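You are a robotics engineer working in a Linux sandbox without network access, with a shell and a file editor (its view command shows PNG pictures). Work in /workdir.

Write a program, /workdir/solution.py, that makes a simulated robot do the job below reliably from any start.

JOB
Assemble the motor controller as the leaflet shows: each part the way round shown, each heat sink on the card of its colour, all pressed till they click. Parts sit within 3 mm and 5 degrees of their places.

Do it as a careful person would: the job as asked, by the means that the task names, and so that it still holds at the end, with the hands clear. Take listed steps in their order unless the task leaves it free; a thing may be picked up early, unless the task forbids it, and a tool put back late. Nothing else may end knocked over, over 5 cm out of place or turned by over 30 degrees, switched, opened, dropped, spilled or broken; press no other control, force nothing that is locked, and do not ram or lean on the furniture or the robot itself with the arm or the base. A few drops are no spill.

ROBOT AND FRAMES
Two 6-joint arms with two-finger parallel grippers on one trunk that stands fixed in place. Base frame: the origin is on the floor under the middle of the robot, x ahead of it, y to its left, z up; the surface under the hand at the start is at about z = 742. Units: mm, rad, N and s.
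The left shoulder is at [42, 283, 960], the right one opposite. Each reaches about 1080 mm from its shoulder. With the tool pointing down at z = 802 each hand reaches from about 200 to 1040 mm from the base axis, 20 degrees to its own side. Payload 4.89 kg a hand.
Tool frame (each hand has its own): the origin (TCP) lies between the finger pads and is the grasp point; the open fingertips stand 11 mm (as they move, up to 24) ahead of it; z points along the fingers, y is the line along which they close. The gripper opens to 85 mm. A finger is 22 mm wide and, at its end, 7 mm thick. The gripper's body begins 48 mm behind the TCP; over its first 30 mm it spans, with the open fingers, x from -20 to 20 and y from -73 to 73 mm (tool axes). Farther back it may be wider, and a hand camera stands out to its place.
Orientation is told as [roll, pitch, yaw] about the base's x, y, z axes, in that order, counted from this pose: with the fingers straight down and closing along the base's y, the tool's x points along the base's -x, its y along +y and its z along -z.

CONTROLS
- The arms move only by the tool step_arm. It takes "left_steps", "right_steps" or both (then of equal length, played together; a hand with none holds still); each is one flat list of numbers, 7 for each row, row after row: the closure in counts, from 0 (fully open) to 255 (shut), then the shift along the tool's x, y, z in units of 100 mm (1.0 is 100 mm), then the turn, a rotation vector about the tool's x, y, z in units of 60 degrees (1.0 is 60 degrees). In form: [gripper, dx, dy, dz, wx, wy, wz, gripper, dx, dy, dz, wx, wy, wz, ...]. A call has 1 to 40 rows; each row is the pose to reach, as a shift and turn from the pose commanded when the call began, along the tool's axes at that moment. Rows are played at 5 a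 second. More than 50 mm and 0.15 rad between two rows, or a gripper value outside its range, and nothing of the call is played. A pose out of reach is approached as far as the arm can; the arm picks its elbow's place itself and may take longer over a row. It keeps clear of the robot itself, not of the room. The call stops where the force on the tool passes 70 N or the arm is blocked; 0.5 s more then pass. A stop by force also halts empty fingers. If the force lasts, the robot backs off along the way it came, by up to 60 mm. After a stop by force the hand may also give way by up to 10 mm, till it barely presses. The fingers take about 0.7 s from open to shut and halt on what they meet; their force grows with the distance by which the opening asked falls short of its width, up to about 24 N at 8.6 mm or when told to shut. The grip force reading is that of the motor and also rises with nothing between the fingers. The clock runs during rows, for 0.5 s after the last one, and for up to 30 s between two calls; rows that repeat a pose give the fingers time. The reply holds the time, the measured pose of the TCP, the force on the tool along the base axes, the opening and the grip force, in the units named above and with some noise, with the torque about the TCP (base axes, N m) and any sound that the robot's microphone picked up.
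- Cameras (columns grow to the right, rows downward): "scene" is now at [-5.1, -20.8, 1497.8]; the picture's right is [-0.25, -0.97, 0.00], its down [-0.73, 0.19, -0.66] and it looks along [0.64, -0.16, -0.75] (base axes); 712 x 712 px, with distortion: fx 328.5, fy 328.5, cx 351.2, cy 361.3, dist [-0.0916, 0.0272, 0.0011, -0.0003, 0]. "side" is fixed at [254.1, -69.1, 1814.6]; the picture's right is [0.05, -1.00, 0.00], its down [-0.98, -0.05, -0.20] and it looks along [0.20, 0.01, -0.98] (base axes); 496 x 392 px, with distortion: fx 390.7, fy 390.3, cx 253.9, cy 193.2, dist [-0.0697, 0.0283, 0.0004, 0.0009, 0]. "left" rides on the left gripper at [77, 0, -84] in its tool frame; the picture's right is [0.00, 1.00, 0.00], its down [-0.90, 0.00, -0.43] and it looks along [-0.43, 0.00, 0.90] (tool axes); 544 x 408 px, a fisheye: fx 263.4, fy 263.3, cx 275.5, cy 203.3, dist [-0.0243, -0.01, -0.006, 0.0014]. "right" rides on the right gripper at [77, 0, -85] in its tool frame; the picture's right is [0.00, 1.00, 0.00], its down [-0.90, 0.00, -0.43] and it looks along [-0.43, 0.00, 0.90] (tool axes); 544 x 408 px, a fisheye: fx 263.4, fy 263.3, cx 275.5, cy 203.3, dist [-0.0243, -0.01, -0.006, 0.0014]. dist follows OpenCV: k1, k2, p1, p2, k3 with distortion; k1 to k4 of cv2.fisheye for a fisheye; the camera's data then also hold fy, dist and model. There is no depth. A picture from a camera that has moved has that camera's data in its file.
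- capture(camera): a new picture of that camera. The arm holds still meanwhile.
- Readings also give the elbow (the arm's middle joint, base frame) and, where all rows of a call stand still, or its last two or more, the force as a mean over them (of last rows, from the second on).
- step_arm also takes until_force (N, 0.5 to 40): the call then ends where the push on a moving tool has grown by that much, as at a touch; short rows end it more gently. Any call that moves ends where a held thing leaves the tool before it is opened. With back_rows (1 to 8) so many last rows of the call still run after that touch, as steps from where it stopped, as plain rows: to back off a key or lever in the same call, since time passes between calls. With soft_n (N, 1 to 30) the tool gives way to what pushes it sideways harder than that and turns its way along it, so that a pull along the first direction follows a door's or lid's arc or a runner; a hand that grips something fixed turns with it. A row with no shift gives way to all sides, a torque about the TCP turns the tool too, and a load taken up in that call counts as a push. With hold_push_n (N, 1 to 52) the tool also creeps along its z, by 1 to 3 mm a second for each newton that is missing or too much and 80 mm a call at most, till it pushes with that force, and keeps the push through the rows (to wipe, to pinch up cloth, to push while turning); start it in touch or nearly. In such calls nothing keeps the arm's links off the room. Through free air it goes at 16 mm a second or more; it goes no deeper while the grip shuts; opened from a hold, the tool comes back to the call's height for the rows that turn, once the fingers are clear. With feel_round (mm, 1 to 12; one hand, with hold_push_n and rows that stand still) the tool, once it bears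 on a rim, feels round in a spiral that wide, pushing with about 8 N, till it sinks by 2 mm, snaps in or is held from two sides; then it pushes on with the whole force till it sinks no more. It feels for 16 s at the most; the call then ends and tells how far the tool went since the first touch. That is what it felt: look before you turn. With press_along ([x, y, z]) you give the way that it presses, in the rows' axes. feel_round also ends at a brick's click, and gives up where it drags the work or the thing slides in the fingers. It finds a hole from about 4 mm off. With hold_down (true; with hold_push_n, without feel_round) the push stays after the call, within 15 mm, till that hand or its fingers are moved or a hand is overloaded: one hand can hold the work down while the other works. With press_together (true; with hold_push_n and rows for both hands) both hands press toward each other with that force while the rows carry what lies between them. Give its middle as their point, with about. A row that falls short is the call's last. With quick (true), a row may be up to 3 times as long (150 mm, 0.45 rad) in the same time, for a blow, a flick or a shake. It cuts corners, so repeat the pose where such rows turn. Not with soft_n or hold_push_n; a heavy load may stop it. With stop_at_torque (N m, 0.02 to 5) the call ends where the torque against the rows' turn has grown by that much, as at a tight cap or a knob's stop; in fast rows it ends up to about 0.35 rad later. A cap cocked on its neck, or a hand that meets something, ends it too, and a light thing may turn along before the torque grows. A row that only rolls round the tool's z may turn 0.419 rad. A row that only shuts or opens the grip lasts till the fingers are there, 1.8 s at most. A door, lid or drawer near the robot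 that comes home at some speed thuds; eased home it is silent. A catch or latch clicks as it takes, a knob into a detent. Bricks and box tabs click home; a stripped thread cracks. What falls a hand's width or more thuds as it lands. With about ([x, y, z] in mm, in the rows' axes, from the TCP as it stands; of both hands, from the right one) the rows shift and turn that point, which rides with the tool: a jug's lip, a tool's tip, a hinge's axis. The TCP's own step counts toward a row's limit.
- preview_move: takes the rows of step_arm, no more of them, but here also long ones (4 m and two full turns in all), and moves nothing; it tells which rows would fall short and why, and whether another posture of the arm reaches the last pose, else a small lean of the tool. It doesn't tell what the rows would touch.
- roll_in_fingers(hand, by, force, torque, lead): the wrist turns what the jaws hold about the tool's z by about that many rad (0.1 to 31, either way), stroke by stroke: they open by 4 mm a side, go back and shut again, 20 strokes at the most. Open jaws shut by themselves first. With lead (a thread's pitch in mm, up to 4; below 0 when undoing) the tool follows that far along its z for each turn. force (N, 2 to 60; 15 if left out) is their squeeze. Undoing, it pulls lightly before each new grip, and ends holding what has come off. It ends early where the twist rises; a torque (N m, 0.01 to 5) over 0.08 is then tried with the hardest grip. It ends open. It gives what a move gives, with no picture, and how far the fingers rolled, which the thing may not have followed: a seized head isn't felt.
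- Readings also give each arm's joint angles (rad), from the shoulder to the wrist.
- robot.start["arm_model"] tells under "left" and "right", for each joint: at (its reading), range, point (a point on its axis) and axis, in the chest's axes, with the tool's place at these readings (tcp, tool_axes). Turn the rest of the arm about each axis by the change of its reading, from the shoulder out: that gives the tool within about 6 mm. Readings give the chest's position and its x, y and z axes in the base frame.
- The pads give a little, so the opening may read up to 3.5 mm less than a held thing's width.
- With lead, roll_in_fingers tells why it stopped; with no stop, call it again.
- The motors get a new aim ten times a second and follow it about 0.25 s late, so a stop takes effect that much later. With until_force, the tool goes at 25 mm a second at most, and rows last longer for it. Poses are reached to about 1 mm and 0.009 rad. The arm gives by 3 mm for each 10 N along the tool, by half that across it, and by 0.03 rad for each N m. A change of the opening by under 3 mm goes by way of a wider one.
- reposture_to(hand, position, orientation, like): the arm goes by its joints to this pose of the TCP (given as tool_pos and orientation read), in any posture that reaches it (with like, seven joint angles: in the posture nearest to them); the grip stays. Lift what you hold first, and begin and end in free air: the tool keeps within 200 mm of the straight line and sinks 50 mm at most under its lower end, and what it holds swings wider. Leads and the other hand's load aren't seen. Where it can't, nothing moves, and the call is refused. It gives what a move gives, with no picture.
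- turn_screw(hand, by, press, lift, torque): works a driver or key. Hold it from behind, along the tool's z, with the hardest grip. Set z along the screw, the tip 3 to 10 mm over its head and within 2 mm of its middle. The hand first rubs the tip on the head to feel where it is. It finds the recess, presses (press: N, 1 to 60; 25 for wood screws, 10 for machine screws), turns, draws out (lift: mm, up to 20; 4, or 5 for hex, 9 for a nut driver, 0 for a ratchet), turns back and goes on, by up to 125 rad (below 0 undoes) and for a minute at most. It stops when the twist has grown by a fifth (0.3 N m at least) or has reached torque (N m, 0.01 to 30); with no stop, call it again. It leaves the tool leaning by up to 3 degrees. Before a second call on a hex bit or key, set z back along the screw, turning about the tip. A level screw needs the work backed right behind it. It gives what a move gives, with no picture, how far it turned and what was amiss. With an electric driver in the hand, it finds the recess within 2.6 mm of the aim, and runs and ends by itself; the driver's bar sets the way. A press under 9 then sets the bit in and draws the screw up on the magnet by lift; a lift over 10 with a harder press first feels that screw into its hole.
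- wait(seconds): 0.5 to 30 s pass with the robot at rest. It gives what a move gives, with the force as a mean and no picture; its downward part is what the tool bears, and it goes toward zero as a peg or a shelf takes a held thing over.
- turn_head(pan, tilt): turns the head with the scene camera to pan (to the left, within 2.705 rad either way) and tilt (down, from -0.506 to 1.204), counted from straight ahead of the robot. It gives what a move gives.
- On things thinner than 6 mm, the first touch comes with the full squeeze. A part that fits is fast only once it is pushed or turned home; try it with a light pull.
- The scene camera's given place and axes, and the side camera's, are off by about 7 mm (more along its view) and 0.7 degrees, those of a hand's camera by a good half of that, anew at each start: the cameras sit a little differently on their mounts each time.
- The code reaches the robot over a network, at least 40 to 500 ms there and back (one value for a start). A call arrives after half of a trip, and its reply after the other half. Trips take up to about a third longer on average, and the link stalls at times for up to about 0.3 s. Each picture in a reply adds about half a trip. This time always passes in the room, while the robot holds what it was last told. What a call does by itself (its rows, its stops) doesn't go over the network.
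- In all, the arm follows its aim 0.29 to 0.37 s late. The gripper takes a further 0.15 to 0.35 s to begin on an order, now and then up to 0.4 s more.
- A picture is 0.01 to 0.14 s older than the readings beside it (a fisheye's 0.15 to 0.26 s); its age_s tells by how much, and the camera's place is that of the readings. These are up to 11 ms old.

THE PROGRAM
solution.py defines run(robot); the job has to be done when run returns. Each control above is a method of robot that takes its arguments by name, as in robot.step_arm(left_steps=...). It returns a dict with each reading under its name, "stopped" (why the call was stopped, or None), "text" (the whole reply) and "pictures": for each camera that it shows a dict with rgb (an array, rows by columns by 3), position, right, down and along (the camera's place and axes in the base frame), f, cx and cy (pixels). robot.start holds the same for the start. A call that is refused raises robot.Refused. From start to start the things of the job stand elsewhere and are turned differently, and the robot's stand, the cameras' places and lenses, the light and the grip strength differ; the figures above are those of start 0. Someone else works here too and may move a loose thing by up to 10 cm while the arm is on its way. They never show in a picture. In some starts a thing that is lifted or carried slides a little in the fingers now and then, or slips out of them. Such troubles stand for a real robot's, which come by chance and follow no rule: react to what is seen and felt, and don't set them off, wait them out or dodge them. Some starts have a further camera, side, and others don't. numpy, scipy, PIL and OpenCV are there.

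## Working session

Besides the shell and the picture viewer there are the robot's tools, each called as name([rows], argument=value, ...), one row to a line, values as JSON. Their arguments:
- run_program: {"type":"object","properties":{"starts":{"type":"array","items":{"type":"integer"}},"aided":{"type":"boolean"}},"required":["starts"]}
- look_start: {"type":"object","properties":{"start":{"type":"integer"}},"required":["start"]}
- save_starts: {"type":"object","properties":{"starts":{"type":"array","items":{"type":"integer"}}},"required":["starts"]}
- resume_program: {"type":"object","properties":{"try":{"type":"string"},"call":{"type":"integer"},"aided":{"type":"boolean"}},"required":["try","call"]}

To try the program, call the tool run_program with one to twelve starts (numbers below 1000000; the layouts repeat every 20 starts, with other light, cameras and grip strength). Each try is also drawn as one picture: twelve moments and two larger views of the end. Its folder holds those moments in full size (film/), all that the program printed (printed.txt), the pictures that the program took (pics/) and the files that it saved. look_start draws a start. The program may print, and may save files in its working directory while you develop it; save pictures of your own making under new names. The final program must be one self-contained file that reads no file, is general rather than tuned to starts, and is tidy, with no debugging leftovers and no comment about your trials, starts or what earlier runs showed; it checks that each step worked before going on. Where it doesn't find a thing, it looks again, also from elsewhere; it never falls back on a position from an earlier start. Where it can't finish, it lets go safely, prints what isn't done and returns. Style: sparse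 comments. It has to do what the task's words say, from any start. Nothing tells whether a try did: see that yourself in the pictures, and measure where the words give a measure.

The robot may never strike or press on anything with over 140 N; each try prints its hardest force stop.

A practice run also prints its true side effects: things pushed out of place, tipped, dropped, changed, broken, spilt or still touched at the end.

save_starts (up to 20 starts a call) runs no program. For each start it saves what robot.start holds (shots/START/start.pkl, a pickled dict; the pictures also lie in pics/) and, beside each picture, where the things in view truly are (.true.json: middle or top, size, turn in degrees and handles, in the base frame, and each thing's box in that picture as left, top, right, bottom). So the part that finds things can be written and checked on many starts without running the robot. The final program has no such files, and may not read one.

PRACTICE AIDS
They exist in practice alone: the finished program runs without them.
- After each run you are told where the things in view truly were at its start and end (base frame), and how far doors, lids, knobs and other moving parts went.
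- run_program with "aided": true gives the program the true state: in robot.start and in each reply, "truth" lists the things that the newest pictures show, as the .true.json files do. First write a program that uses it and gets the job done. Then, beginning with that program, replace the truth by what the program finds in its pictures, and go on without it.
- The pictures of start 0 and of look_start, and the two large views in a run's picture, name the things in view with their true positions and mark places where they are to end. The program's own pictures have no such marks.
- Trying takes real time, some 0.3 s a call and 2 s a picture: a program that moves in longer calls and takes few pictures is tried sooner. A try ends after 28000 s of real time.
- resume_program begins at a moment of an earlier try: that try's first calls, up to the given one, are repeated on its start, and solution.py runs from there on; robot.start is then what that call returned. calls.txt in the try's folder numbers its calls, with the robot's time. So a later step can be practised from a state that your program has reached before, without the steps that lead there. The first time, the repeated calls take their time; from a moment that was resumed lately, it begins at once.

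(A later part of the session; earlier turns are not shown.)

```bash
cd /workdir && cat src/g_job.py devlog.py
```

```text
SURVEY_STANCES = [(yaw, pitch, 150) for yaw in range(0, 360, 45) for pitch in (5, 30)]
NEAR_STANCES = [(yaw, pitch, 105) for yaw in range(0, 360, 45) for pitch in (0, 25)]
CALIBRATION_STANCES = [(0, 38, 115), (90, 25, 140), (70, -10, 105), (0, 0, 100), (-60, 40, 95), (-90, 5, 140)]
CARRY_HEIGHT = 64.0


class Lookout:
    """Moves the hands about the table and keeps track of what lies where."""

    def __init__(self, robot):
        self.robot, self.sounds, self.bench = robot, [], None
        self.right, self.left = self.arms = [Arm(robot, side, self.sounds) for side in ("right", "left")]
        self.right.keep_clear_of(self.left)
        self.left.keep_clear_of(self.right)
        self.eyes, self.doubts = [], []

    def travel(self, arm, room, goal, load=np.zeros((0, 3)), opening=None):
        """Go up, across and down to a tool pose, clear of all that is known."""
        width = arm.width if opening is None else opening
        points = np.vstack([gripper_points(width, 0)[0], load])

        def above(pose, extra):
            return raised(pose, max(room.table + CARRY_HEIGHT + extra - apply(pose, points)[:, 2].min(), 0))

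        def tightest(stops):
            poses = [pose for a, b in zip(stops, stops[1:]) for pose in arm.path(a, b, 12)]
            return room.clearance(arm, np.array(stops[:1] + poses), width, 0, load).min()

        routes = []
        for extra in (0, 50, 130):
            start, end = above(arm.aim, extra), above(goal, extra)
            hub = shift(*(0.25 * (start[:3, 3] + end[:3, 3]) + (220, 0.2 * arm.base[1], 0.5 * end[2, 3] + 20)))
            turned = [hub @ frame(pose[:3, :3]) for pose in (start, end)]
            routes += [[start, end], [start, hub @ tool((0, 0, 0), heading(start @ frame(TOOL_DOWN))), end], [start, *turned, end]]
        limit = min(4, *(tightest([stop]) - 1 for stop in (above(arm.aim, 0), above(goal, 0))))
        route = next((stops for stops in routes if tightest(stops) >= limit), None) or max(routes, key=tightest)
        if tightest(route) < limit - 6:
            raise Trouble("no clear way")
        if route[0][2, 3] > arm.aim[2, 3] + 1:
            arm.go(route[0], settle=1)
        arm.go(*route[1:], opening=opening)
        if route[-1][2, 3] > goal[2, 3] + 0.5:
            arm.go(goal)

    def visit(self, arm, room, view, opening=30):
        """Take a picture from a tool pose, or from as near to it as the arm gets."""
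        try:
            self.travel(arm, room, view, opening=opening)
        except Trouble:
            self.eyes.append((view @ arm.mount)[:3, 3])
        picture = arm.picture()
        self.eyes.append(picture.eye)
        return picture

    def park(self, arm):
        if not arm.parked:
            try:
                self.travel(arm, Room(self.bench), PARKING[arm.side])
            except Trouble:
                arm.move(raised(arm.aim, max(self.bench.table + 200 - arm.aim[2, 3], 0)))
                arm.reposture(PARKING[arm.side])
        arm.parked = True

    def use(self, arm):
        """Make way for an arm, and see to it that its camera's place is known."""
        self.park(self.left if arm is self.right else self.right)
        arm.parked = False
        if not arm.calibrated:
            self.calibrate(arm)

    def best_view(self, arm, room, interest, stances):
        """The reachable view that shows most of what is of interest, and how much that is."""
        interest = cv2.resize(np.float32(interest), None, fx=0.1, fy=0.1, interpolation=cv2.INTER_AREA)
        places = self.bench.cells[5::10, 5::10] + room.table * UP
        nearby = level_grid((-400, -400), (401, 401), 0, 20.0)
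        best = 0, None
        for yaw, pitch, height in stances:
            view = tool((0, 0, height), yaw, pitch)
            picture = arm.view(arm.first_view[0], view, 30)
            shown = cv2.erode(np.uint8(Bench.shows_well(picture, nearby)), np.ones((3, 3), np.uint8))
            shown = shown * np.exp(1 - np.linalg.norm(nearby - picture.eye, axis=2) / 300)
            gain = cv2.filter2D(interest, -1, np.float32(shown), borderType=cv2.BORDER_CONSTANT)
            gain *= (1 + 0.1 * view[:3, 0] @ arm.aim[:3, 0]) / (1 + np.linalg.norm(places - arm.aim[:3, 3], axis=2) / 3000)
            for eye in self.eyes:
                gain *= 1 - 0.6 * np.exp(-((places + picture.eye - eye) ** 2).sum(2) / 70 ** 2)
            better = gain > best[0] + 0.01
            poses = np.tile(view, (better.sum(), 1, 1))
            poses[:, :3, 3] += places[better]
            gain = gain[better] * (room.clearance(arm, poses, 30) > 8)
            if gain.max(initial=0) > best[0]:
                best = gain.max(), poses[gain.argmax()]
        return best

    def overviews(self):
        for arm in self.arms:
            yield arm.picture()
        for pan in (-0.3, 0.1, -0.7):
            self.robot.turn_head(pan=pan, tilt=0.85)
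            yield balance(Picture(self.robot.capture(camera="scene")["pictures"]["scene"]))

    def find_board(self):
        boards = (spot_board(picture, TABLE_Z) for picture in self.overviews())
        board = next((board for board in boards if board is not None), None)
        if board is None:
            raise Trouble("the board is not in sight")
        self.bench = Bench(board)
        for arm in self.arms:
            self.bench.mark_bare(balance(arm.view(*arm.first_view)))
        self.use(self.right)

    def calibrate(self, arm):
        """Look at the board from all sides, to find where exactly it and the arm's camera are."""
        bench, pictures, room = self.bench, [], Room(self.bench)
        for yaw, pitch, height in CALIBRATION_STANCES:
            stances = [(yaw + turn, pitch, height) for turn in (0, -20, 20)]
            gain, view = self.best_view(arm, room, bench.on_plate(bench.cells, -9), stances)
            if gain > 15:
                pictures.append(self.visit(arm, room, view))
        if len(pictures) < 3:
            raise Trouble(f"the {arm.side} hand cannot see enough of the board")
        known = any(other.calibrated for other in self.arms)
        sigma = (0.2, 0.2, 0.2, 1e-3, 1e-3, 1e-3) if known else (10, 10, 2, 1e-3, 1e-3, 0.05)
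        board, mount, quality = calibrate(pictures, bench.board, arm.mount, sigma)
        if quality < 0.5:
            raise Trouble("the pictures of the board do not agree")
        arm.mount, arm.calibrated = mount, True
        if not known:
            self.bench = Bench(board)
            self.bench.mark_bare(balance(arm.view(*arm.first_view)))
        for picture in pictures:
            self.bench.take_in(picture)

    def explore(self, arm, interest, stances, least, focus=None):
        """Take one more look at what is of interest; gives the picture, or None if no view is worth it."""
        room = Room(self.bench)
        gain, view = self.best_view(arm, room, interest, stances)
        if gain < least:
            return None
        self.use(arm)
        picture = self.visit(arm, room, view)
        self.bench.take_in(picture, focus)
        return picture

    def look_about(self, arm, place):
        self.bench.searched &= ~self.bench.around(place, 150)
        self.explore(arm, self.bench.around(place, 70), NEAR_STANCES, 0.1, place)

    def candidates(self, kind):
        def trust(part):
            doubts = sum(np.linalg.norm(part.middle - place) < 15 for place in self.doubts)
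            return part.fit - max(np.linalg.norm(part.middle - self.bench.board[:3, 3]) - 420, 0) / 600 - 0.12 * doubts

        return sorted((part for part in self.bench.loose if part.kind is kind and trust(part) > 0.5), key=trust, reverse=True)

    def search(self, wanted):
        """Look over the table until so many parts of each kind are in sight or no new view is left."""
        bench = self.bench
        area = bench.around(bench.board[:3, 3], 480) & (cv2.dilate(np.uint8(bench.bare), np.ones((101, 101), np.uint8)) > 0)
        for arm in self.arms:
            for _ in range(14):
                if all(sum(part.fit > 0.6 for part in self.candidates(kind)) >= count for kind, count in wanted.items()):
                    return
                if not self.explore(arm, area & ~bench.searched, SURVEY_STANCES, 10):
                    break

    def suspects(self, kind, area, looks):
        """Look over an area for anything of a kind's size and colours; gives the likeliest places."""
        bench = self.bench
        cells = bench.cells[::2, ::2][area[::2, ::2]]
        points = np.concatenate([cells + (bench.table + height) * UP for height in (5, 15, 28, 40)])
        heat, views, shown = np.zeros(len(points)), np.full(len(points), 0.5), np.zeros(area.shape)
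        for _ in range(looks):
            picture = self.explore(self.right, area * 0.25 ** shown, SURVEY_STANCES, 5)
            if not picture:
                break
            seen = bench.shows_well(picture, points, False)
            below = np.append(picture.eye[:2], bench.table + 20)
            heat[seen] += Evidence(picture, bench, kind, below, 280, 1.2).heat(points[seen])
            views += seen
            shown += bench.shows_well(picture, bench.cells + bench.table * UP)
        heat, places = heat / views, []
        while heat.max() > 0.15 and len(places) < 3:
            places.append(points[heat.argmax()])
            heat[np.linalg.norm(points - places[-1], axis=1) < 35] = 0
        return places

    def examine(self, kind, place):
        """Look at a place from above and from three sides; gives the part that lies there, or None."""
        bench, room, views = self.bench, Room(self.bench), []
        poses = np.array([tool(place, yaw, pitch) @ shift(0, 0, -85) for yaw in range(0, 360, 20) for pitch in (-12, 5, 25)])
        arm = max(self.arms, key=lambda arm: min((room.clearance(arm, poses, 70) > 5).sum(), 12))
        poses = poses[room.clearance(arm, poses, 70) > 5]
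        if len(poses) < 4:
            return None
        self.use(arm)
        eyes = (poses @ arm.mount)[:, :3, 3]
        novelty = eyes[:, 2] + 20 * poses[:, :3, 0] @ arm.aim[:3, 0]
        for _ in range(4):
            picture = self.visit(arm, room, poses[novelty.argmax()], 70)
            bench.mark_bare(picture)
            views.append(Evidence(picture, bench, kind, place, 60, 0.8))
            novelty = np.minimum(novelty, np.linalg.norm(eyes - eyes[novelty.argmax()], axis=1))
        points = np.concatenate([level_grid(place - 24, place + 24, bench.table + height, 2.0) for height in range(3, 55, 3)])
        points = points.reshape(-1, 3)
        part = Stray(views, points[np.prod([0.1 + view.heat(points) for view in views], 0).argmax()])
        return part if part.fit > 0.25 else None


class Job(Lookout):
    """Takes the parts one by one and fits them."""

    def __init__(self, robot):
        super().__init__(robot)
        self.effort = 0

    def hunt(self, kind, area, looks):
        """Look for a part that lies anyhow, and move it to an open place on the table."""
        bench, known = self.bench, len(self.candidates(kind))
        places = self.suspects(kind, area, looks)
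        if len(self.candidates(kind)) > known:
            return
        others = [part for part in bench.loose if part.kind is not kind and (part.fit > 0.8 or part.certain)]
        bench.loose = others + self.candidates(kind)
        for part in filter(None, (self.examine(kind, place) for place in places)):
            planner = Planner(bench, part, self.arms)
            if plan := planner.clear_away():
                self.use(plan.arm)
                bench.upset.add(kind)
                return self.set_down(plan.arm, planner.room, kind, self.pick(part, plan, planner.room), plan.goal)

    def locate(self, kind):
        """The parts of a kind that are in sight; while one is missing, the search gets ever wider."""
        bench = self.bench
        wanted = bench.needs(kind) if kind in bench.upset else 1
        self.search({kind: wanted})
        while len(self.candidates(kind)) < wanted and self.effort < 4:
            self.effort += 1
            if self.effort in (1, 3):
                self.hunt(kind, bench.on_plate(bench.cells, 25), 3)
            elif self.effort == 2:
                bench.upset.add(kind)
                bench.searched[:], self.doubts = False, []
            else:
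                table = cv2.morphologyEx(np.uint8(bench.bare), cv2.MORPH_CLOSE, np.ones((35, 35), np.uint8)) > 0
                self.hunt(kind, table & bench.around(bench.board[:3, 3], 400), 10)
            self.search({kind: wanted})
        if not self.candidates(kind):
            raise Trouble(f"no {kind.name} is in sight")
        return self.candidates(kind)

    def plan_for(self, part, foot, reluctance):
        planner = Planner(self.bench, part, self.arms)
        return planner.choose(foot, reluctance), planner.room

    def approach(self, kind, foot, reluctance):
        """Find a part and a grip on it, and hover over it with a close look taken; gives the part, plan and room."""
        bench = self.bench
        for part in self.locate(kind):
            plan, room = self.plan_for(part, foot, reluctance)
            if plan:
                break
        else:
            part = self.candidates(kind)[0]
            unknown = bench.around(part.middle, 170) & ~bench.bare | bench.around(part.middle, 40)
            any(self.explore(arm, unknown, NEAR_STANCES + SURVEY_STANCES, 0.5, part.middle) for arm in self.arms)
            self.doubts.append(part.middle)
            raise Trouble(f"no room to grip the {kind.name}")
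        for _ in range(4):
            arm = plan.arm
            self.use(arm)
            views = [view for view in plan.looks if room.clearance(arm, view[None], plan.width, 8)[0] > 2
                     and all(np.linalg.norm((view @ arm.mount)[:3, 3] - eye) > 12 for eye in self.eyes)]
            if views:
                bench.take_in(self.visit(arm, room, views[0], max(plan.width + 16, 45)), part.middle)
            else:
                self.look_about(arm, part.middle)
            near = [other for other in self.candidates(kind) if np.linalg.norm(other.middle - part.middle) < 120]
            if not any(other.certain for other in near):
                self.doubts.append(part.middle)
            if not near:
                raise Trouble(f"the {kind.name} is not where it was seen")
            part = min(near, key=lambda other: np.linalg.norm(other.middle - part.middle))
            plan, room = self.plan_for(part, foot, reluctance)
            if not plan:
                raise Trouble(f"no room to grip the {kind.name}")
            if plan.arm is arm and part.certain and np.array_equal(part.eye, self.eyes[-1]):
                return part, plan, room
        raise Trouble(f"no clear look at the {kind.name}")

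    def pick(self, part, plan, room):
        """Grip the part; gives its pose in the tool frame."""
        arm, kind, rough = plan.arm, part.kind, plan.grips.rough
        spare = room.clearance(arm, plan.pick[None], plan.width, PLAY)[0]
        self.bench.failed_picks.append(plan.pick)
        self.travel(arm, room, raised(plan.pick, 36), opening=plan.width + 2 * (PLAY + min(spare - 1, 4.5)))
        arm.reach(raised(plan.pick, 36))
        self.effort, self.eyes = 0, []
        for _ in range(2):
            arm.aim = arm.pose
            if not arm.move(plan.pick, until_force=5) or arm.pose[2, 3] < plan.pick[2, 3] + 1:
                break
        if arm.pose[2, 3] > plan.pick[2, 3] + (5 if rough else 1.5 if arm.stopped else 2.5):
            arm.move(raised(arm.aim, 45))
            raise Trouble(f"the hand was held up over the {kind.name}")
        arm.grip(0)
        self.bench.take_away(part)
        if not arm.holds or (abs(arm.width - plan.width + 1) > 2.5 and not rough):
            arm.grip(arm.width + 8)
            arm.move(raised(arm.aim, 50))
            self.look_about(arm, part.middle)
            raise Trouble(f"the fingers missed the {kind.name}")
        self.bench.failed_picks.pop()
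        held = inv(arm.pose) @ part.pose @ inv(plan.grips.square)
        return held if rough else squared(kind, held)

    def carry(self, arm, room, kind, held, goal):
        """Bring the held part to a pose."""
        self.travel(arm, room, goal @ inv(held), apply(held, kind.shape.corners))
        if not arm.holds:
            raise Trouble(f"the {kind.name} slipped out")

    def set_down(self, arm, room, kind, held, goal):
        self.carry(arm, room, kind, held, raised(goal, 14))
        arm.move(raised(goal, -8) @ inv(held), until_force=2, step=2.5, settle=0)
        place = apply(arm.pose @ held, kind.shape.centre)
        arm.grip(arm.width + 12)
        arm.move(raised(arm.aim, 55))
        self.look_about(arm, place)

    def check_grip(self, picture, kind, held):
        """The held part's pose in the tool frame as the picture shows it."""
        sigma = 1.5, 0.5, 0.8, 0.01, 0.04, 0.01
        pose, quality = refine([picture], kind.shape, picture.tool @ held, sigma, picture.tool)
        self.quality = quality
        return inv(picture.tool) @ pose

    def insert(self, arm, room, kind, held, foot, goal):
        """Put the held part into its seat and let go of it."""
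        bench = self.bench
        turn = min(kind.turns, key=lambda t: angle(inv(goal) @ bench.board @ spin("z", t)))
        place = shift(*foot) @ (frame(bench.board[:3, :3].T @ goal[:3, :3]) if kind.round else spin("z", turn))
        self.carry(arm, room, kind, held, raised(bench.board @ place, kind.depth + 10))
        for _ in range(3):
            picture = arm.picture()
            held = self.check_grip(picture, kind, held)
            picture.blinds.append((kind.shape, arm.pose @ held))
            sigma = 1.5, 1.5, 0.3, 0.002, 0.002, 0.004
            board, self.board_quality = refine([picture], bench.assembly(foot, 75), bench.board, sigma, reaches=(3, 2, 1.5))
            seated = board @ place @ inv(held)
            arm.reach(raised(seated, kind.depth + 3))
            arm.aim = arm.pose
            arm.move(raised(seated, -2), until_force=4, step=3, settle=0)
            for force in (14, 20):
                on_rim = arm.pose[2, 3] > seated[2, 3] + kind.depth - 2.5 and not self.clicked
                feel = {"feel_round": 1.5 if kind.name == "processor" else 3} if on_rim else {}
                arm.play([arm.aim] * (3 if feel else 6), hold_push_n=force, press_along=list(map(float, -arm.aim[2, :3])), **feel)
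                if self.clicked:
                    break
            if self.clicked or arm.pose[2, 3] < seated[2, 3] + 0.4 * kind.depth:
                arm.grip(arm.width + 2 * PLAY + 0.2)
                arm.move(raised(arm.aim, 30), settle=1)
                return
            arm.go(raised(seated, kind.depth + 10))
        raise Trouble(f"the {kind.name} does not go in")

    @property
    def clicked(self):
        text = " ".join(self.sounds)
        return text.rfind("snap") > text.rfind("pop")

    def press_home(self, arm, kind, foot):
        """Press on a part in its seat with the shut fingertips until it clicks."""
        room, top = Room(self.bench), self.bench.board @ shift(*foot) @ shift(0, 0, kind.top)
        poses = np.array([top @ tool((0, 0, fingertip(0)), yaw) for yaw in (0, 180)])
        pose = poses[(np.minimum(room.clearance(arm, poses, 0), 3) + poses[:, :3, 0] @ arm.aim[:3, 0]).argmax()]
        self.travel(arm, room, raised(pose, 14), opening=0)
        arm.move(raised(pose, -3), until_force=6, step=3, settle=0)
        for force in (20, 35):
            arm.play([arm.aim] * 6, hold_push_n=force)
            if self.clicked:
                break
        latched_again = "snap" in " ".join(self.sounds) and abs(arm.pose[2, 3] - pose[2, 3]) < 1.9
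        arm.move(raised(arm.aim, 30), settle=1)
        if not self.clicked and not latched_again:
            raise Trouble(f"the {kind.name} does not click")

    def attempt(self, kind, foot, reluctance):
        """Fetch a part and click it into its seat, or bring it nearer to that; gives whether it is fitted."""
        part, plan, room = self.approach(kind, foot, reluctance)
        arm, held = plan.arm, self.pick(part, plan, room)
        self.sounds.clear()
        try:
            if not plan.direct:
                self.set_down(arm, room, kind, held, plan.goal)
                return False
            self.insert(arm, room, kind, held, foot, plan.goal)
            if not self.clicked:
                self.press_home(arm, kind, foot)
            return True
        except Trouble:
            self.bench.upset.add(kind)
            if arm.holds:
                spot = next(Planner(self.bench, part, [arm]).clear_spots(1))
                self.set_down(arm, room, kind, held, shift(*(spot[:2, 3] - part.middle[:2])) @ part.pose)
            else:
                self.look_about(arm, arm.pose[:3, 3])
            raise

    def fit(self, kind, foot):
        self.effort, self.eyes, self.doubts, moves = 0, [], [], 0
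        trouble = Trouble(f"the {kind.name} cannot be gripped the right way round")
        for tries in range(1, 15):
            try:
                if self.attempt(kind, foot, 0.4 * (1 + moves)):
                    self.bench.fitted.append((kind, foot))
                    return
                moves += 1
            except Trouble as why:
                trouble = why
                self.let_go()
                if tries % 4 == 0:
                    self.withdraw()
        raise trouble

    def let_go(self):
        """Lower whatever a hand still holds till it rests on something, and leave it there."""
        for arm in self.arms:
            if arm.holds:
                arm.move(raised(arm.aim, self.bench.table - arm.aim[2, 3]), until_force=3, step=4, settle=0)
                arm.grip(arm.width + 8)
                arm.move(raised(arm.aim, 60))

    def prepare(self):
        for tries_left in (2, 1, 0):
            try:
                if not self.right.calibrated:
                    self.find_board()
                return self.search({kind: self.bench.needs(kind) for kind in KINDS.values()})
            except Trouble:
                if not tries_left and not self.right.calibrated:
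                    raise

    def withdraw(self):
        for arm in self.arms if self.bench else ():
            with contextlib.suppress(Trouble):
                self.let_go()
                self.park(arm)


def squared(kind, held):
    """Where a part comes to lie in the tool frame once the pads have shut on it."""
    middle = (kind.hold_low + kind.hold_high) / 2
    across = max((s * held[:3, axis] for axis in (0, 1) for s in (-1, 1)), key=lambda v: v[1])
    turn = np.eye(3) if kind.round else Rotation.align_vectors([(0, 1, 0)], [across])[0].as_matrix()
    return frame(turn @ held[:3, :3], apply(held, middle) * (1, 0, 1)) @ shift(*-middle)


def run(robot):
    job, to_do = Job(robot), list(STEPS)
    try:
        job.prepare()
        while to_do:
            name, foot = to_do[0]
            job.fit(KINDS[name], foot)
            del to_do[0]
    except Trouble as why:
        print(f"Stopped: {why}. Not fitted: {', '.join(name for name, _ in to_do)}.")
    job.withdraw()


import resource, pickle, time, traceback, sys
np.set_printoptions(precision=1,suppress=True,linewidth=200)
CAP=2300; LOG=[]; TAG=['']; EV=[]; JOB=[]; OUT=open('trace.txt','w'); NOW=[0]; NC=[0]
def tr(*a): print('%4.0f #%d'%(NOW[0],NC[0]),*a,file=OUT,flush=True)
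_print=print
def print(*a,**k):
    if 'file' not in k: tr('>>',*a)
    _print(*a,**k)
def short(t):
    t=str(t or '').split('hand): ')[-1].split('; the commanded')[0]
    return 'touch' if 'changed by as much' in t else t[:90]
class Spy:
    def __init__(s,r): s.r=r; s.start=r.start; s.Refused=r.Refused
    def __getattr__(s,n):
        def f(**k):
            if NOW[0]>CAP: raise RuntimeError('dev cap')
            NC[0]+=1; rep=getattr(s.r,n)(**k); NOW[0]=rep.get('time',NOW[0])
            if n=='capture':
                d=rep['pictures'][k['camera']]
                if not JOB[0].bench: return rep
                arm=JOB[0].right if k['camera']=='right' else JOB[0].left
                st=[f.name for f in traceback.extract_stack() if f.name not in('g','visit','explore','picture','f')]; tg=st[-1]
                LOG.append(dict(tag=tg,part=TAG[0],hand=k['camera'],pic={a:b for a,b in d.items() if a!='truth'},tool=arm.pose,width=arm.width,mount=arm.mount,truth=rep.get('truth'),call=NC[0],board=JOB[0].bench.board,fitted=[(kk.name,f) for kk,f in JOB[0].bench.fitted]))
                tr('pic',len(LOG)-1,tg,k['camera'],rep.get('heard') or '',[a for a in rep if len(LOG)==1] or '')
            elif n=='step_arm':
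                h='left' if 'left_steps' in k else 'right'; o=' '.join('%s=%s'%(a[:4],b) for a,b in k.items() if 'steps' not in a and a!='press_along')
                for a,v in rep.items():
                    if 'out of reach' in a: tr('  SHORT',h,np.array(rep[h+'_tool_pos']),str(v)[:150])
                if o or rep.get('stopped') or rep.get('heard'):
                    tr('  ',o,np.array(rep[h+'_tool_pos']),'F',np.array(rep[h+'_wrist_force']),'w',rep[h+'_width'],rep.get('heard') or '',short(rep.get('stopped')),[v for a,v in rep.items() if 'first touch' in a] or '')
            return rep
        return f
def wrapm(cls,name,before=None,after=None):
    f=getattr(cls,name)
    def g(*a,**k):
        if before: before(*a,**k)
        r=f(*a,**k)
        if after: after(r,*a,**k)
        return r
    setattr(cls,name,g)
def lean(T): return np.degrees(np.arccos(np.clip(-T[2,2],-1,1)))
def six(T): return np.r_[T[:3,3],np.degrees(rotvec(T))]
def _fit(job,kind,foot): TAG[0]=kind.name; tr('=====',kind.name,foot,'cpu %.0f'%time.process_time(),resource.getrusage(0).ru_maxrss>>10)
wrapm(Job,'fit',_fit,lambda *a: dump())
wrapm(Job,'plan_for',None,lambda r,job,part,*a: tr('plan',part.middle,'fit %.2f e %.2f d %.0f up %.2f yaw %.0f'%(part.fit,part.edges,part.distance,part.pose[2,2],heading(part.pose)),r[0] and '%s %s sc %.2f w %.0f lean %.0f/%.0f tip %s'%(r[0].arm.side,'direct' if r[0].direct else 'table %s'%r[0].goal[:2,3],r[0].score,r[0].width,lean(r[0].pick),lean(r[0].goal@inv(part.pose)@r[0].pick),apply(inv(part.pose)@r[0].pick,[0,0,fingertip(r[0].width)]))))
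def _cg(r,job,pic,kind,held,*a):
    LOG[-1].update(held0=held,held=r if isinstance(r,np.ndarray) else None)
    if isinstance(r,np.ndarray): tr('  grip moved',apply(r,kind.shape.centre)-apply(held,kind.shape.centre),np.degrees(rotvec(r@inv(held))),'q %.2f'%job.quality)
wrapm(Job,'check_grip',None,_cg)
wrapm(Job,'search',None,lambda r,job,names,*a: len(names)>1 and tr('loose',[(p.kind.name,*map(int,p.middle[:2]),round(float(p.fit),2)) for p in job.bench.loose]))
_cal=calibrate
def calibrate(*a):
    r=_cal(*a); tr('cal',len(a[0]),six(r[0]),six(inv(CAMERA_MOUNT)@r[1]),'q %.2f'%r[2]); return r
def _reach(r,arm,pose): tr('  reach',pose[:3,3],'err',arm.pose[:3,3]-pose[:3,3],np.degrees(rotvec(arm.pose@inv(pose))))
wrapm(Arm,'reach',None,_reach)
wrapm(Job,'__init__',None,lambda r,job,*a: JOB.append(job))
def dump():
    b=JOB[0].bench
    pickle.dump((LOG,b and dict(board=b.board,bare=np.packbits(b.bare),loose=[(p.kind.name,p.pose,p.eye,p.fit,p.distance) for p in b.loose],fitted=[(k.name,f) for k,f in b.fitted])),open('log.pkl','wb'))
wrapm(Job,'insert',None,lambda r,job,*a: tr('  board q %.2f'%job.board_quality))
wrapm(Job,'suspects',None,lambda r,job,kind,*a: tr('suspects',kind.name,r))
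wrapm(Stray,'__init__',None,lambda r,p,views,near: (tr('stray',near,p.middle,p.pose[2,:3],'fit %.2f'%p.fit),LOG[-1].update(stray=p.pose)))
wrapm(Planner,'clear_away',None,lambda r,pl: tr('clear_away',r and '%s sc %.2f w %.0f lean %.0f tilt %.0f at %s to %s up %s'%(r.arm.side,r.score,r.width,lean(r.pick),angle(r.grips.square),r.pick[:3,3],r.goal[:2,3],r.goal[2,:3])))
wrapm(Job,'pick',None,lambda r,job,part,plan,*a: tr('  picked w',plan.arm.width))
_ti=Trouble.__init__
def _tinit(s,m): print('TROUBLE',m[:100]) if 'right way round' not in m else None; _ti(s,m)
Trouble.__init__=_tinit
_run=run
def run(robot):
    try: _run(Spy(robot))
    except Exception: tr(traceback.format_exc()); _print(traceback.format_exc()[-700:])
    finally: tr('end cpu %.0f'%time.process_time()); dump()
```

```bash
cd /workdir && cat src/f_plan.py src/d_arm.py
```

```text
PLAY = 1.8
CLOSINGS = spin("z", 90), np.eye(4), spin("x", 90)


def raised(poses, by):
    return shift(0, 0, by) @ poses


class Grips:
    """The ways to hold a part across one of its axes: their width, tool poses in its frame and their merit.

    With a tilt the grip is a rough one, round the whole part, which turns by `square` as the pads shut on it.
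    """

    def __init__(self, kind, axis, tilt=None):
        self.rough, fine = tilt is not None, kind.rests[0][2, 2] < 0.9
        low, high = (kind.shape.low, kind.shape.high) if self.rough else (kind.hold_low, kind.hold_high)
        centred, askew = shift(*(low + high) / 2) @ CLOSINGS[axis], spin("xz", tilt or (0, 0))
        half = np.abs((high - low) / 2 @ centred[:3, :3])
        self.width = 2 * half @ np.abs(askew[:3, 1]) + 2 * self.rough
        self.square = centred @ inv(askew) @ inv(centred)
        tip = fingertip(self.width)
        across = (-0.2, 0, 0.2) if kind.round else np.linspace(-1, 1, 15)
        faces = half * [[(a, side, b) for a in across for b in np.linspace(-1, 1, 9)] for side in ((-1, 1) if self.rough else (0,))]
        leans = np.arange(-180, 180, 15 if any(tilt or ()) else 5 if fine else 7.5)
        turns = [spin("z", flip) @ spin("y", lean) @ frame(TOOL_DOWN) for flip in (0, 180) for lean in leans]
        offsets = (0,) if kind.round else range(-12, 13, 3) if self.rough else range(-10, 11) if fine else range(-6, 7, 3)
        poses = np.array(turns)[:, None] @ np.array([shift(x, 0, depth - tip) for x in offsets for depth in range(-3, 13)])
        cover, merit = np.zeros((2, *poses.shape[:2]))
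        for i, some in enumerate(poses):
            local = (faces[:, None] @ askew[:3, :3] - some[:, None, :3, 3]) @ some[:, :3, :3]
            beyond = np.stack([np.abs(local[..., 0]) - 6, local[..., 2] - tip + 5])
            inside = 5 - np.linalg.norm(beyond.clip(0), axis=0) - beyond.max(0).clip(None, 0)
            touch, local = np.clip(inside / 1.5 if fine else (inside - 1.2) / 3.3, 0, 1).min(0), local.mean(0)
            cover[i] = touch.mean(1)
            merit[i] = -np.abs(touch @ faces[0, :, 0]) / (touch.sum(1) + 1e-6) / 12
            merit[i] -= 0.01 * np.abs(local[..., 0].mean(1)) + 0.005 * (tip - local[..., 2].mean(1))
        merit += np.sqrt(cover / cover.max())
        keep = merit > (0.2 if fine else 0.1 if self.rough else 0.4)
        self.poses = centred @ askew @ poses[keep]
        self.merit = merit[keep] - 0.6 * (self.width > 44.5) - angle(askew) / 60 - 0.4 * (axis not in kind.axes)


grips_on = functools.lru_cache(40)(Grips)


class Plan:
    """One arm takes a part with the tool at pick and brings the part to goal: its seat if direct, else the table."""

    def __init__(self, score, arm, grips, pick, goal, direct):
        self.score, self.arm, self.grips, self.pick, self.goal, self.direct = score, arm, grips, pick, goal, direct
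        self.width = grips.width

    @property
    def looks(self):
        """Tool poses near the pick from which the camera sees the part."""
        return raised(self.pick, 25) @ shift(0, 0, -50), raised(self.pick, 50) @ shift(0, 0, -10)


class Rake(Plan):
    """One arm sets its fingertips down behind a part, with the tool at pick, and draws them to goal."""

    def __init__(self, score, arm, pick, goal, width):
        self.score, self.arm, self.pick, self.goal, self.width, self.direct = score, arm, pick, goal, width, False


class Planner:
    """Weighs the grips on one part: where it lies, in its seat, and where it could be set down between."""

    def __init__(self, bench, part, arms):
        self.bench, self.part, self.kind, self.arms = bench, part, part.kind, arms
        self.room = Room(bench, part)
        self.ways = [(arm, grips_on(self.kind, axis)) for arm in arms for axis in self.kind.axes]

    def ease(self, arm, poses, width, so_far, seated=False):
        """How easy each tool pose is; minus infinity if it will not do."""
        lean = np.degrees(np.arccos(np.clip(-poses[:, 2, 2], -1, 1)))
        score = np.full(len(poses), -np.inf)
        ok = np.flatnonzero((lean < (48 if seated else 72)) & np.isfinite(so_far))
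        room = self.room.clearance(arm, raised(poses[ok], 0.5 * seated), width, PLAY)
        ok, room = ok[room >= 1], room[room >= 1]
        spare = self.room.clearance(arm, raised(poses[ok], -2), width, PLAY) >= 1
        score[ok] = 0.1 * np.minimum(room, 4) + 0.2 * spare - (1.2 if seated else 0.5) * (lean[ok] / 60) ** 2 - lean[ok] / 300
        return score

    def taking(self, arm, grips, pose, wanted):
        """For each grip its best tool pose on a part that lies at pose, and the score of that."""
        picks = np.array([pose @ spin("z", turn) @ grips.poses for turn in (self.kind.turns if self.kind.round else (0,))])
        scores = np.array([self.ease(arm, poses, grips.width, wanted) for poses in picks])
        scores -= self.bother(arm, picks)
        best = scores.argmax(0), np.arange(len(grips.poses))
        return picks[best], scores[best] + grips.merit

    def bother(self, arm, picks):
        """What it costs to bring an arm to tool poses; most of all where a like pose has failed."""
        cost = 0.15 * arm.parked + 0.25 * (arm is not self.arms[0]) + 0.2 * (not arm.calibrated)
        cost -= 0.03 * picks[..., :3, 0] @ arm.aim[:3, 0]
        for failed in self.bench.failed_picks:
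            alike = (picks[..., :3, :3] * failed[:3, :3]).sum((-2, -1)) > 2.85
            cost += 0.6 * (alike & (np.linalg.norm(picks[..., :3, 3] - failed[:3, 3], axis=-1) < 15))
        return cost

    def direct(self, pose, seats, seatings):
        plans = []
        for (arm, grips), seating in zip(self.ways, seatings):
            picks, scores = self.taking(arm, grips, pose, seating.max(0))
            scores = scores + seating + 0.02 * np.array([((seat @ grips.poses) * picks)[:, :3, 0].sum(1) for seat in seats])
            seat, i = np.unravel_index(scores.argmax(), scores.shape)
            goal = seats[seat] @ grips.poses[i] @ inv(picks[i]) @ pose
            plans.append(Plan(scores[seat, i], arm, grips, picks[i], goal, True))
        return max(plans, key=lambda plan: plan.score)

    def clear_spots(self, count):
        """Open places on the table within reach of both arms."""
        cells = self.bench.cells[::5, ::5] + (self.bench.table + 2) * UP
        inland = 2 * cv2.distanceTransform(np.uint8(self.bench.bare), cv2.DIST_L2, 3)[::5, ::5]
        worth = np.minimum(self.room.gap(cells), 80) - 0.1 * np.linalg.norm(cells[..., :2] - (500, -50), axis=2)
        worth[inland < self.kind.shape.radius + 20] = -np.inf
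        for _ in range(count):
            spot = cells.reshape(-1, 3)[worth.argmax()]
            worth[np.linalg.norm(cells - spot, axis=2) < 90] = -np.inf
            yield shift(spot[0], spot[1], self.bench.table)

    def by_table(self, ways, goals):
        """The best way to set the part down at one of the goals, each with its worth; or None."""
        takings = [(arm, grips, *self.taking(arm, grips, self.part.pose, grips.merit)) for arm, grips in ways]
        takings = sorted(takings, key=lambda taking: -taking[3].max())[:4]
        best, enough = None, -np.inf
        for worth, goal in sorted(goals, key=lambda pair: -pair[0]):
            for arm, grips, picks, scores in takings if worth > enough else ():
                there = goal @ grips.square @ inv(self.part.pose) @ picks
                scores = scores + self.ease(arm, raised(there, 3 * grips.rough), grips.width, scores) + worth
                if scores.max() > (best.score if best else -np.inf):
                    best, enough = Plan(scores.max(), arm, grips, picks[scores.argmax()], goal, False), worth - 0.3
        return best

    def rough_ways(self, tilts):
        axes = (1, 2) if self.kind.round else (0, 1, 2)
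        level = [axis for axis in axes if abs(self.part.pose[2, axis]) < 0.85 or self.kind.round and axis == 1]
        return [(arm, grips_on(self.kind, axis, tilt)) for arm in self.arms for axis in level for tilt in tilts]

    def rakes(self):
        """The ways to draw the part over the table toward an open place."""
        part, table = self.part, self.bench.table
        corners = apply(part.pose, self.kind.shape.corners)
        toward = unit((next(self.clear_spots(1))[:3, 3] - part.middle) * (1, 1, 0))
        width = float(np.clip(self.kind.shape.radius - 9, 3, 12))
        points = gripper_points(width, 0)[0]
        for yaw in range(0, 360, 10) if corners[:, 2].min() < table + 4 else ():
            for pitch, sign in itertools.product(range(-40, 41, 10), (-1, 1)):
                way, hand = sign * spin("z", yaw)[:3, 0], tool((0, 0, 0), yaw, pitch)
                fingers = apply(hand, points)
                height = fingers[:, 2] - fingers[:, 2].min() + 1
                front = (fingers[height < corners[:, 2].max() - table + 1] @ way).max()
                place = part.middle + way * (((corners - part.middle) @ way).min() - 4 - front)
                pick = shift(place[0], place[1], table + 1 - fingers[:, 2].min()) @ hand
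                steps = np.arange(0, 61, 10)[:, None] * way
                swept = corners[None] + steps[2:, None] + 2 * UP
                if way @ toward < 0 or self.room.gap(swept).min() < 2:
                    continue
                poses = np.array([shift(*step) @ pick for step in steps])
                for arm in self.arms:
                    room = self.room.clearance(arm, poses, width).min()
                    if room >= 2:
                        score = 1.1 + 0.4 * way @ toward + 0.05 * min(room, 8) - (pitch / 60) ** 2 - self.bother(arm, pick)
                        yield Rake(score, arm, pick, poses[-1], width)

    def clear_away(self):
        """A rough grip from any side that brings the part to an open place, or else a rake; or None."""
        ways = self.rough_ways(list(itertools.product((0, -18, 18), repeat=2)))
        rests = [rest @ spin("z", turn) for rest in self.kind.rests for turn in self.kind.turns]
        rests = sorted(rests, key=lambda rest: -rest[2, :3] @ self.part.pose[2, :3])[:3]
        grip = self.by_table(ways, [(rest[2, :3] @ self.part.pose[2, :3], spot @ spin("z", yaw) @ rest)
                                    for spot in self.clear_spots(2) for yaw in range(0, 360, 45) for rest in rests])
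        return max(filter(None, [grip, *self.rakes()]), key=lambda plan: plan.score, default=None)

    def choose(self, foot, reluctance):
        """The best plan to fit the part, or else to set it down so that it is easier to fit; or None."""
        seats = [self.bench.board @ shift(*foot) @ spin("z", turn) for turn in self.kind.turns]
        seatings = [np.array([self.ease(arm, seat @ grips.poses, grips.width, grips.merit, True) for seat in seats])
                    for arm, grips in self.ways]
        plan, usual, now = self.direct(self.part.pose, seats, seatings), self.kind.rests[0], self.part.pose[2, 2]
        if plan.score >= (0.5 if usual[2, 2] < 0.9 else 1.5) - reluctance:
            return plan
        rests = [rest for rest in self.kind.rests if rest is usual or rest[2, 2] > now + 0.5]
        goals = [spot @ spin("z", yaw) @ rest for spot in self.clear_spots(3) for yaw in range(0, 360, 45) for rest in rests]
        goals = [(max(self.direct(goal, seats, seatings).score, goal[2, 2] - 4 if goal[2, 2] > now + 0.5 else -np.inf), goal)
                 for goal in goals]
        goals = [pair for pair in goals if pair[0] > plan.score + reluctance]
        better = self.by_table(self.ways, goals)
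        if not better and now < 0.5 < usual[2, 2]:
            ways = self.rough_ways([(0, 0)])
            twins = [(worth, goal @ spin("z", turn)) for worth, goal in goals for turn in self.kind.turns]
            tipped = ((0.2 * worth + pose[2, 2], pose) for worth, goal in goals if goal[2, 2] > 0.99 for pose in self.kind.tipped(goal))
            better = self.by_table(ways, twins) or self.by_table(ways, tipped)
        return better or (plan if np.isfinite(plan.score) else self.clear_away())


CAMERA_MOUNT = shift(77, 0, -85) @ spin("y", -25.5) @ spin("z", 90)
PARKING = {"left": tool((400, 430, 1100)), "right": tool((400, -360, 1170))}
OPEN = 85.1


class Trouble(Exception):
    """A step did not go as planned; the caller looks again and tries anew."""


class Arm:
    """One arm: its readings, the pose last commanded, its kinematics and its camera."""

    def __init__(self, robot, side, sounds):
        self.robot, self.side, self.sounds = robot, side, sounds
        self.read(robot.start)
        self.aim, self.opening = self.pose, self.width
        self.mount, self.calibrated, self.parked, self.girth = CAMERA_MOUNT, False, False, 52
        self.first_view = robot.start["pictures"][side], self.pose, self.width
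        model = robot.start["arm_model"][side]
        joint, across = np.array(model["point"], float), np.array(model["axis"][1], float)
        self.base = joint[0] + robot.start["chest position"]
        self.offset = (joint - joint[0]) @ across
        flat = joint - self.offset[:, None] * across
        self.upper, self.fore = np.linalg.norm(flat[3] - flat[1]), np.linalg.norm(flat[4] - flat[3])
        self.link = abs((joint[6] - joint[5]) @ np.array(model["axis"][5], float))
        self.hand = abs((np.array(model["tcp"]) - joint[5]) @ np.array(model["axis"][6], float))
        self.roll_limit, self.neighbour = np.degrees(model["range"][6][1]), np.zeros((1, 3))

    def read(self, reply):
        turn = Rotation.from_euler("xyz", reply[self.side + "_orientation"]).as_matrix()
        self.pose = frame(turn @ TOOL_DOWN, reply[self.side + "_tool_pos"])
        self.width = reply[self.side + "_width"]
        self.stopped = reply.get("stopped")
        self.sounds.append(str(reply.get("heard", "")))

    def posture(self, poses):
        """For tool poses: the room left to the arm's limits, its yaw free of wraps, and points along its links."""
        z, x = poses[:, :3, 2], poses[:, :3, 0]
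        wrist = poses[:, :3, 3] - self.hand * z
        rel = wrist - self.base
        radius = np.hypot(rel[:, 0], rel[:, 1])
        pan = np.arctan2(rel[:, 1], rel[:, 0]) - np.arcsin(np.clip(self.offset[5] / radius, -1, 1))
        ahead = np.stack([np.cos(pan), np.sin(pan), 0 * pan], 1)
        across = np.cross(UP, ahead)
        link = unit(np.cross(z, across))
        inner = wrist - self.link * link
        outer = inner - (self.offset[5] - self.offset[4]) * across
        far, high = ((outer - self.base) * ahead).sum(1), outer[:, 2] - self.base[2]
        span = np.hypot(far, high)
        bend = np.clip((self.upper ** 2 + span ** 2 - self.fore ** 2) / (2 * self.upper * span), -1, 1)
        rise = np.arctan2(high, far) + np.arccos(bend)
        elbow = self.base + self.upper * (np.cos(rise)[:, None] * ahead + np.sin(rise)[:, None] * UP)
        roll = np.degrees(np.arctan2((np.cross(x, link) * z).sum(1), -(x * link).sum(1)))
        room = np.min([self.upper + self.fore - 15 - span, span - 170, far - 60, 3 * (self.roll_limit - 5 - np.abs(roll)),
                       600 * (0.9 - np.abs((z * across).sum(1)))], 0)
        cap = outer - np.sign(self.offset[5]) * 20 * across
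        links = [wrist + 100 * z, wrist + 50 * z, wrist, wrist - 20 * z, inner, inner - 20 * link, cap,
                 *(outer + t * (elbow - outer) for t in (0, 0.15, 0.3, 0.5, 0.75, 1))]
        apart = np.linalg.norm(np.stack([poses[:, :3, 3], *links[::2]], 1)[:, :, None] - self.neighbour, axis=3)
        return np.minimum(room, apart.min((1, 2)) - 175), np.degrees(pan) - roll, np.stack(links, 1)

    def keep_clear_of(self, other):
        parked = PARKING[other.side]
        self.neighbour = np.vstack([parked[:3, 3], other.base, other.posture(parked[None])[2][0, ::2]])

    def path(self, start, end, step=45.0):
        """Poses from start to end; the hand rolls the way that its last joint allows."""
        ends = []
        for pose, near in zip((start, end), self.posture(np.array([start, end]))[1]):
            lean = Rotation.align_vectors([pose[:3, 2]], [-UP])[0]
            yaw = heading(frame(lean.inv().as_matrix() @ pose[:3, :3] @ TOOL_DOWN))
            ends.append(np.concatenate([pose[:3, 3], lean.as_rotvec(), [np.radians(near + wrap(yaw - near))]]))
        change = ends[1] - ends[0]
        turn = np.hypot(np.linalg.norm(change[3:6]), change[6]) * (1.2 if np.abs(change[3:6]).max() > 0.1 else 1)
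        n = int(max(np.linalg.norm(change[:3]) / step, turn / 0.143)) + 1
        rows = ends[0] + change * np.arange(1, n + 1)[:, None] / n
        return [twist(row) @ spin("z", np.degrees(row[6])) @ frame(TOOL_DOWN) for row in rows]

    def play(self, poses, opening=None, **options):
        """Play poses as rows, in as many calls as it takes; gives False if the arm was stopped."""
        self.opening, self.parked = self.opening if opening is None else opening, False
        closure, rows = float(np.clip(3 * (OPEN - self.opening), 0, 255)), []
        for pose in poses[:40]:
            step = inv(self.aim) @ pose
            rows += [closure, *map(float, step[:3, 3] / 100), *map(float, rotvec(step) / np.radians(60))]
        try:
            self.read(self.robot.step_arm(**{self.side + "_steps": rows}, **options))
        except self.robot.Refused as why:
            raise Trouble(f"move refused: {why}")
        drifted = np.linalg.norm(self.pose[:3, 3] - pose[:3, 3]) > 4
        self.aim = self.pose if self.stopped or drifted or "hold_push_n" in options else pose
        if len(poses) > 40 and not self.stopped:
            return self.play(self.path(self.aim, poses[40]) + poses[41:], **options)
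        return not self.stopped

    def move(self, *stops, opening=None, settle=2, step=45.0, **options):
        poses = [self.aim]
        for stop in stops:
            poses += self.path(poses[-1], stop, step)
        return self.play(poses[1:] + poses[-1:] * settle, opening, **options)

    def go(self, *stops, **options):
        """Move through free air; a blocked arm backs off and keeps a wider berth from then on."""
        start = self.aim
        if not self.move(*stops, **options):
            trouble = Trouble(f"stopped on the way: {self.stopped}")
            if "blocked" in self.stopped:
                self.girth += 6
                self.move(*self.path(self.aim, start)[:2])
            raise trouble
        if np.linalg.norm(self.pose[:3, 3] - stops[-1][:3, 3]) > 10 or angle(inv(self.pose) @ stops[-1]) > 5:
            raise Trouble("the arm falls short")

    def reach(self, pose):
        """Go to a pose close by, and take out what the readings show to be left of the way."""
        for _ in range(3):
            self.aim = self.pose
            self.go(pose)
            if np.abs(self.pose[:3, 3] - pose[:3, 3]).max() < 0.55 and angle(inv(self.pose) @ pose) < 0.6:
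                break

    def reposture(self, pose):
        """Go to a pose by the joints, in the posture that the arm had at the start."""
        turn = Rotation.from_matrix(pose[:3, :3] @ TOOL_DOWN).as_euler("xyz")
        try:
            self.read(self.robot.reposture_to(hand=self.side, position=pose[:3, 3].tolist(), orientation=turn.tolist(),
                                              like=list(self.robot.start[self.side + "_joint angles"])))
        except self.robot.Refused as why:
            raise Trouble(f"move refused: {why}")
        self.aim = self.pose

    @property
    def holds(self):
        return self.opening == 0 and self.width > 1

    def grip(self, opening):
        self.play([self.aim] * 3, opening)

    def view(self, data, pose, width):
        picture = Picture(data, pose @ self.mount)
        picture.tool, picture.blinds = pose, [(gripper_shape(width), pose)]
        return picture

    def picture(self):
        reply = self.robot.capture(camera=self.side)
        self.sounds.append(str(reply.get("heard", "")))
        return balance(self.view(reply["pictures"][self.side], self.pose, self.width))
```

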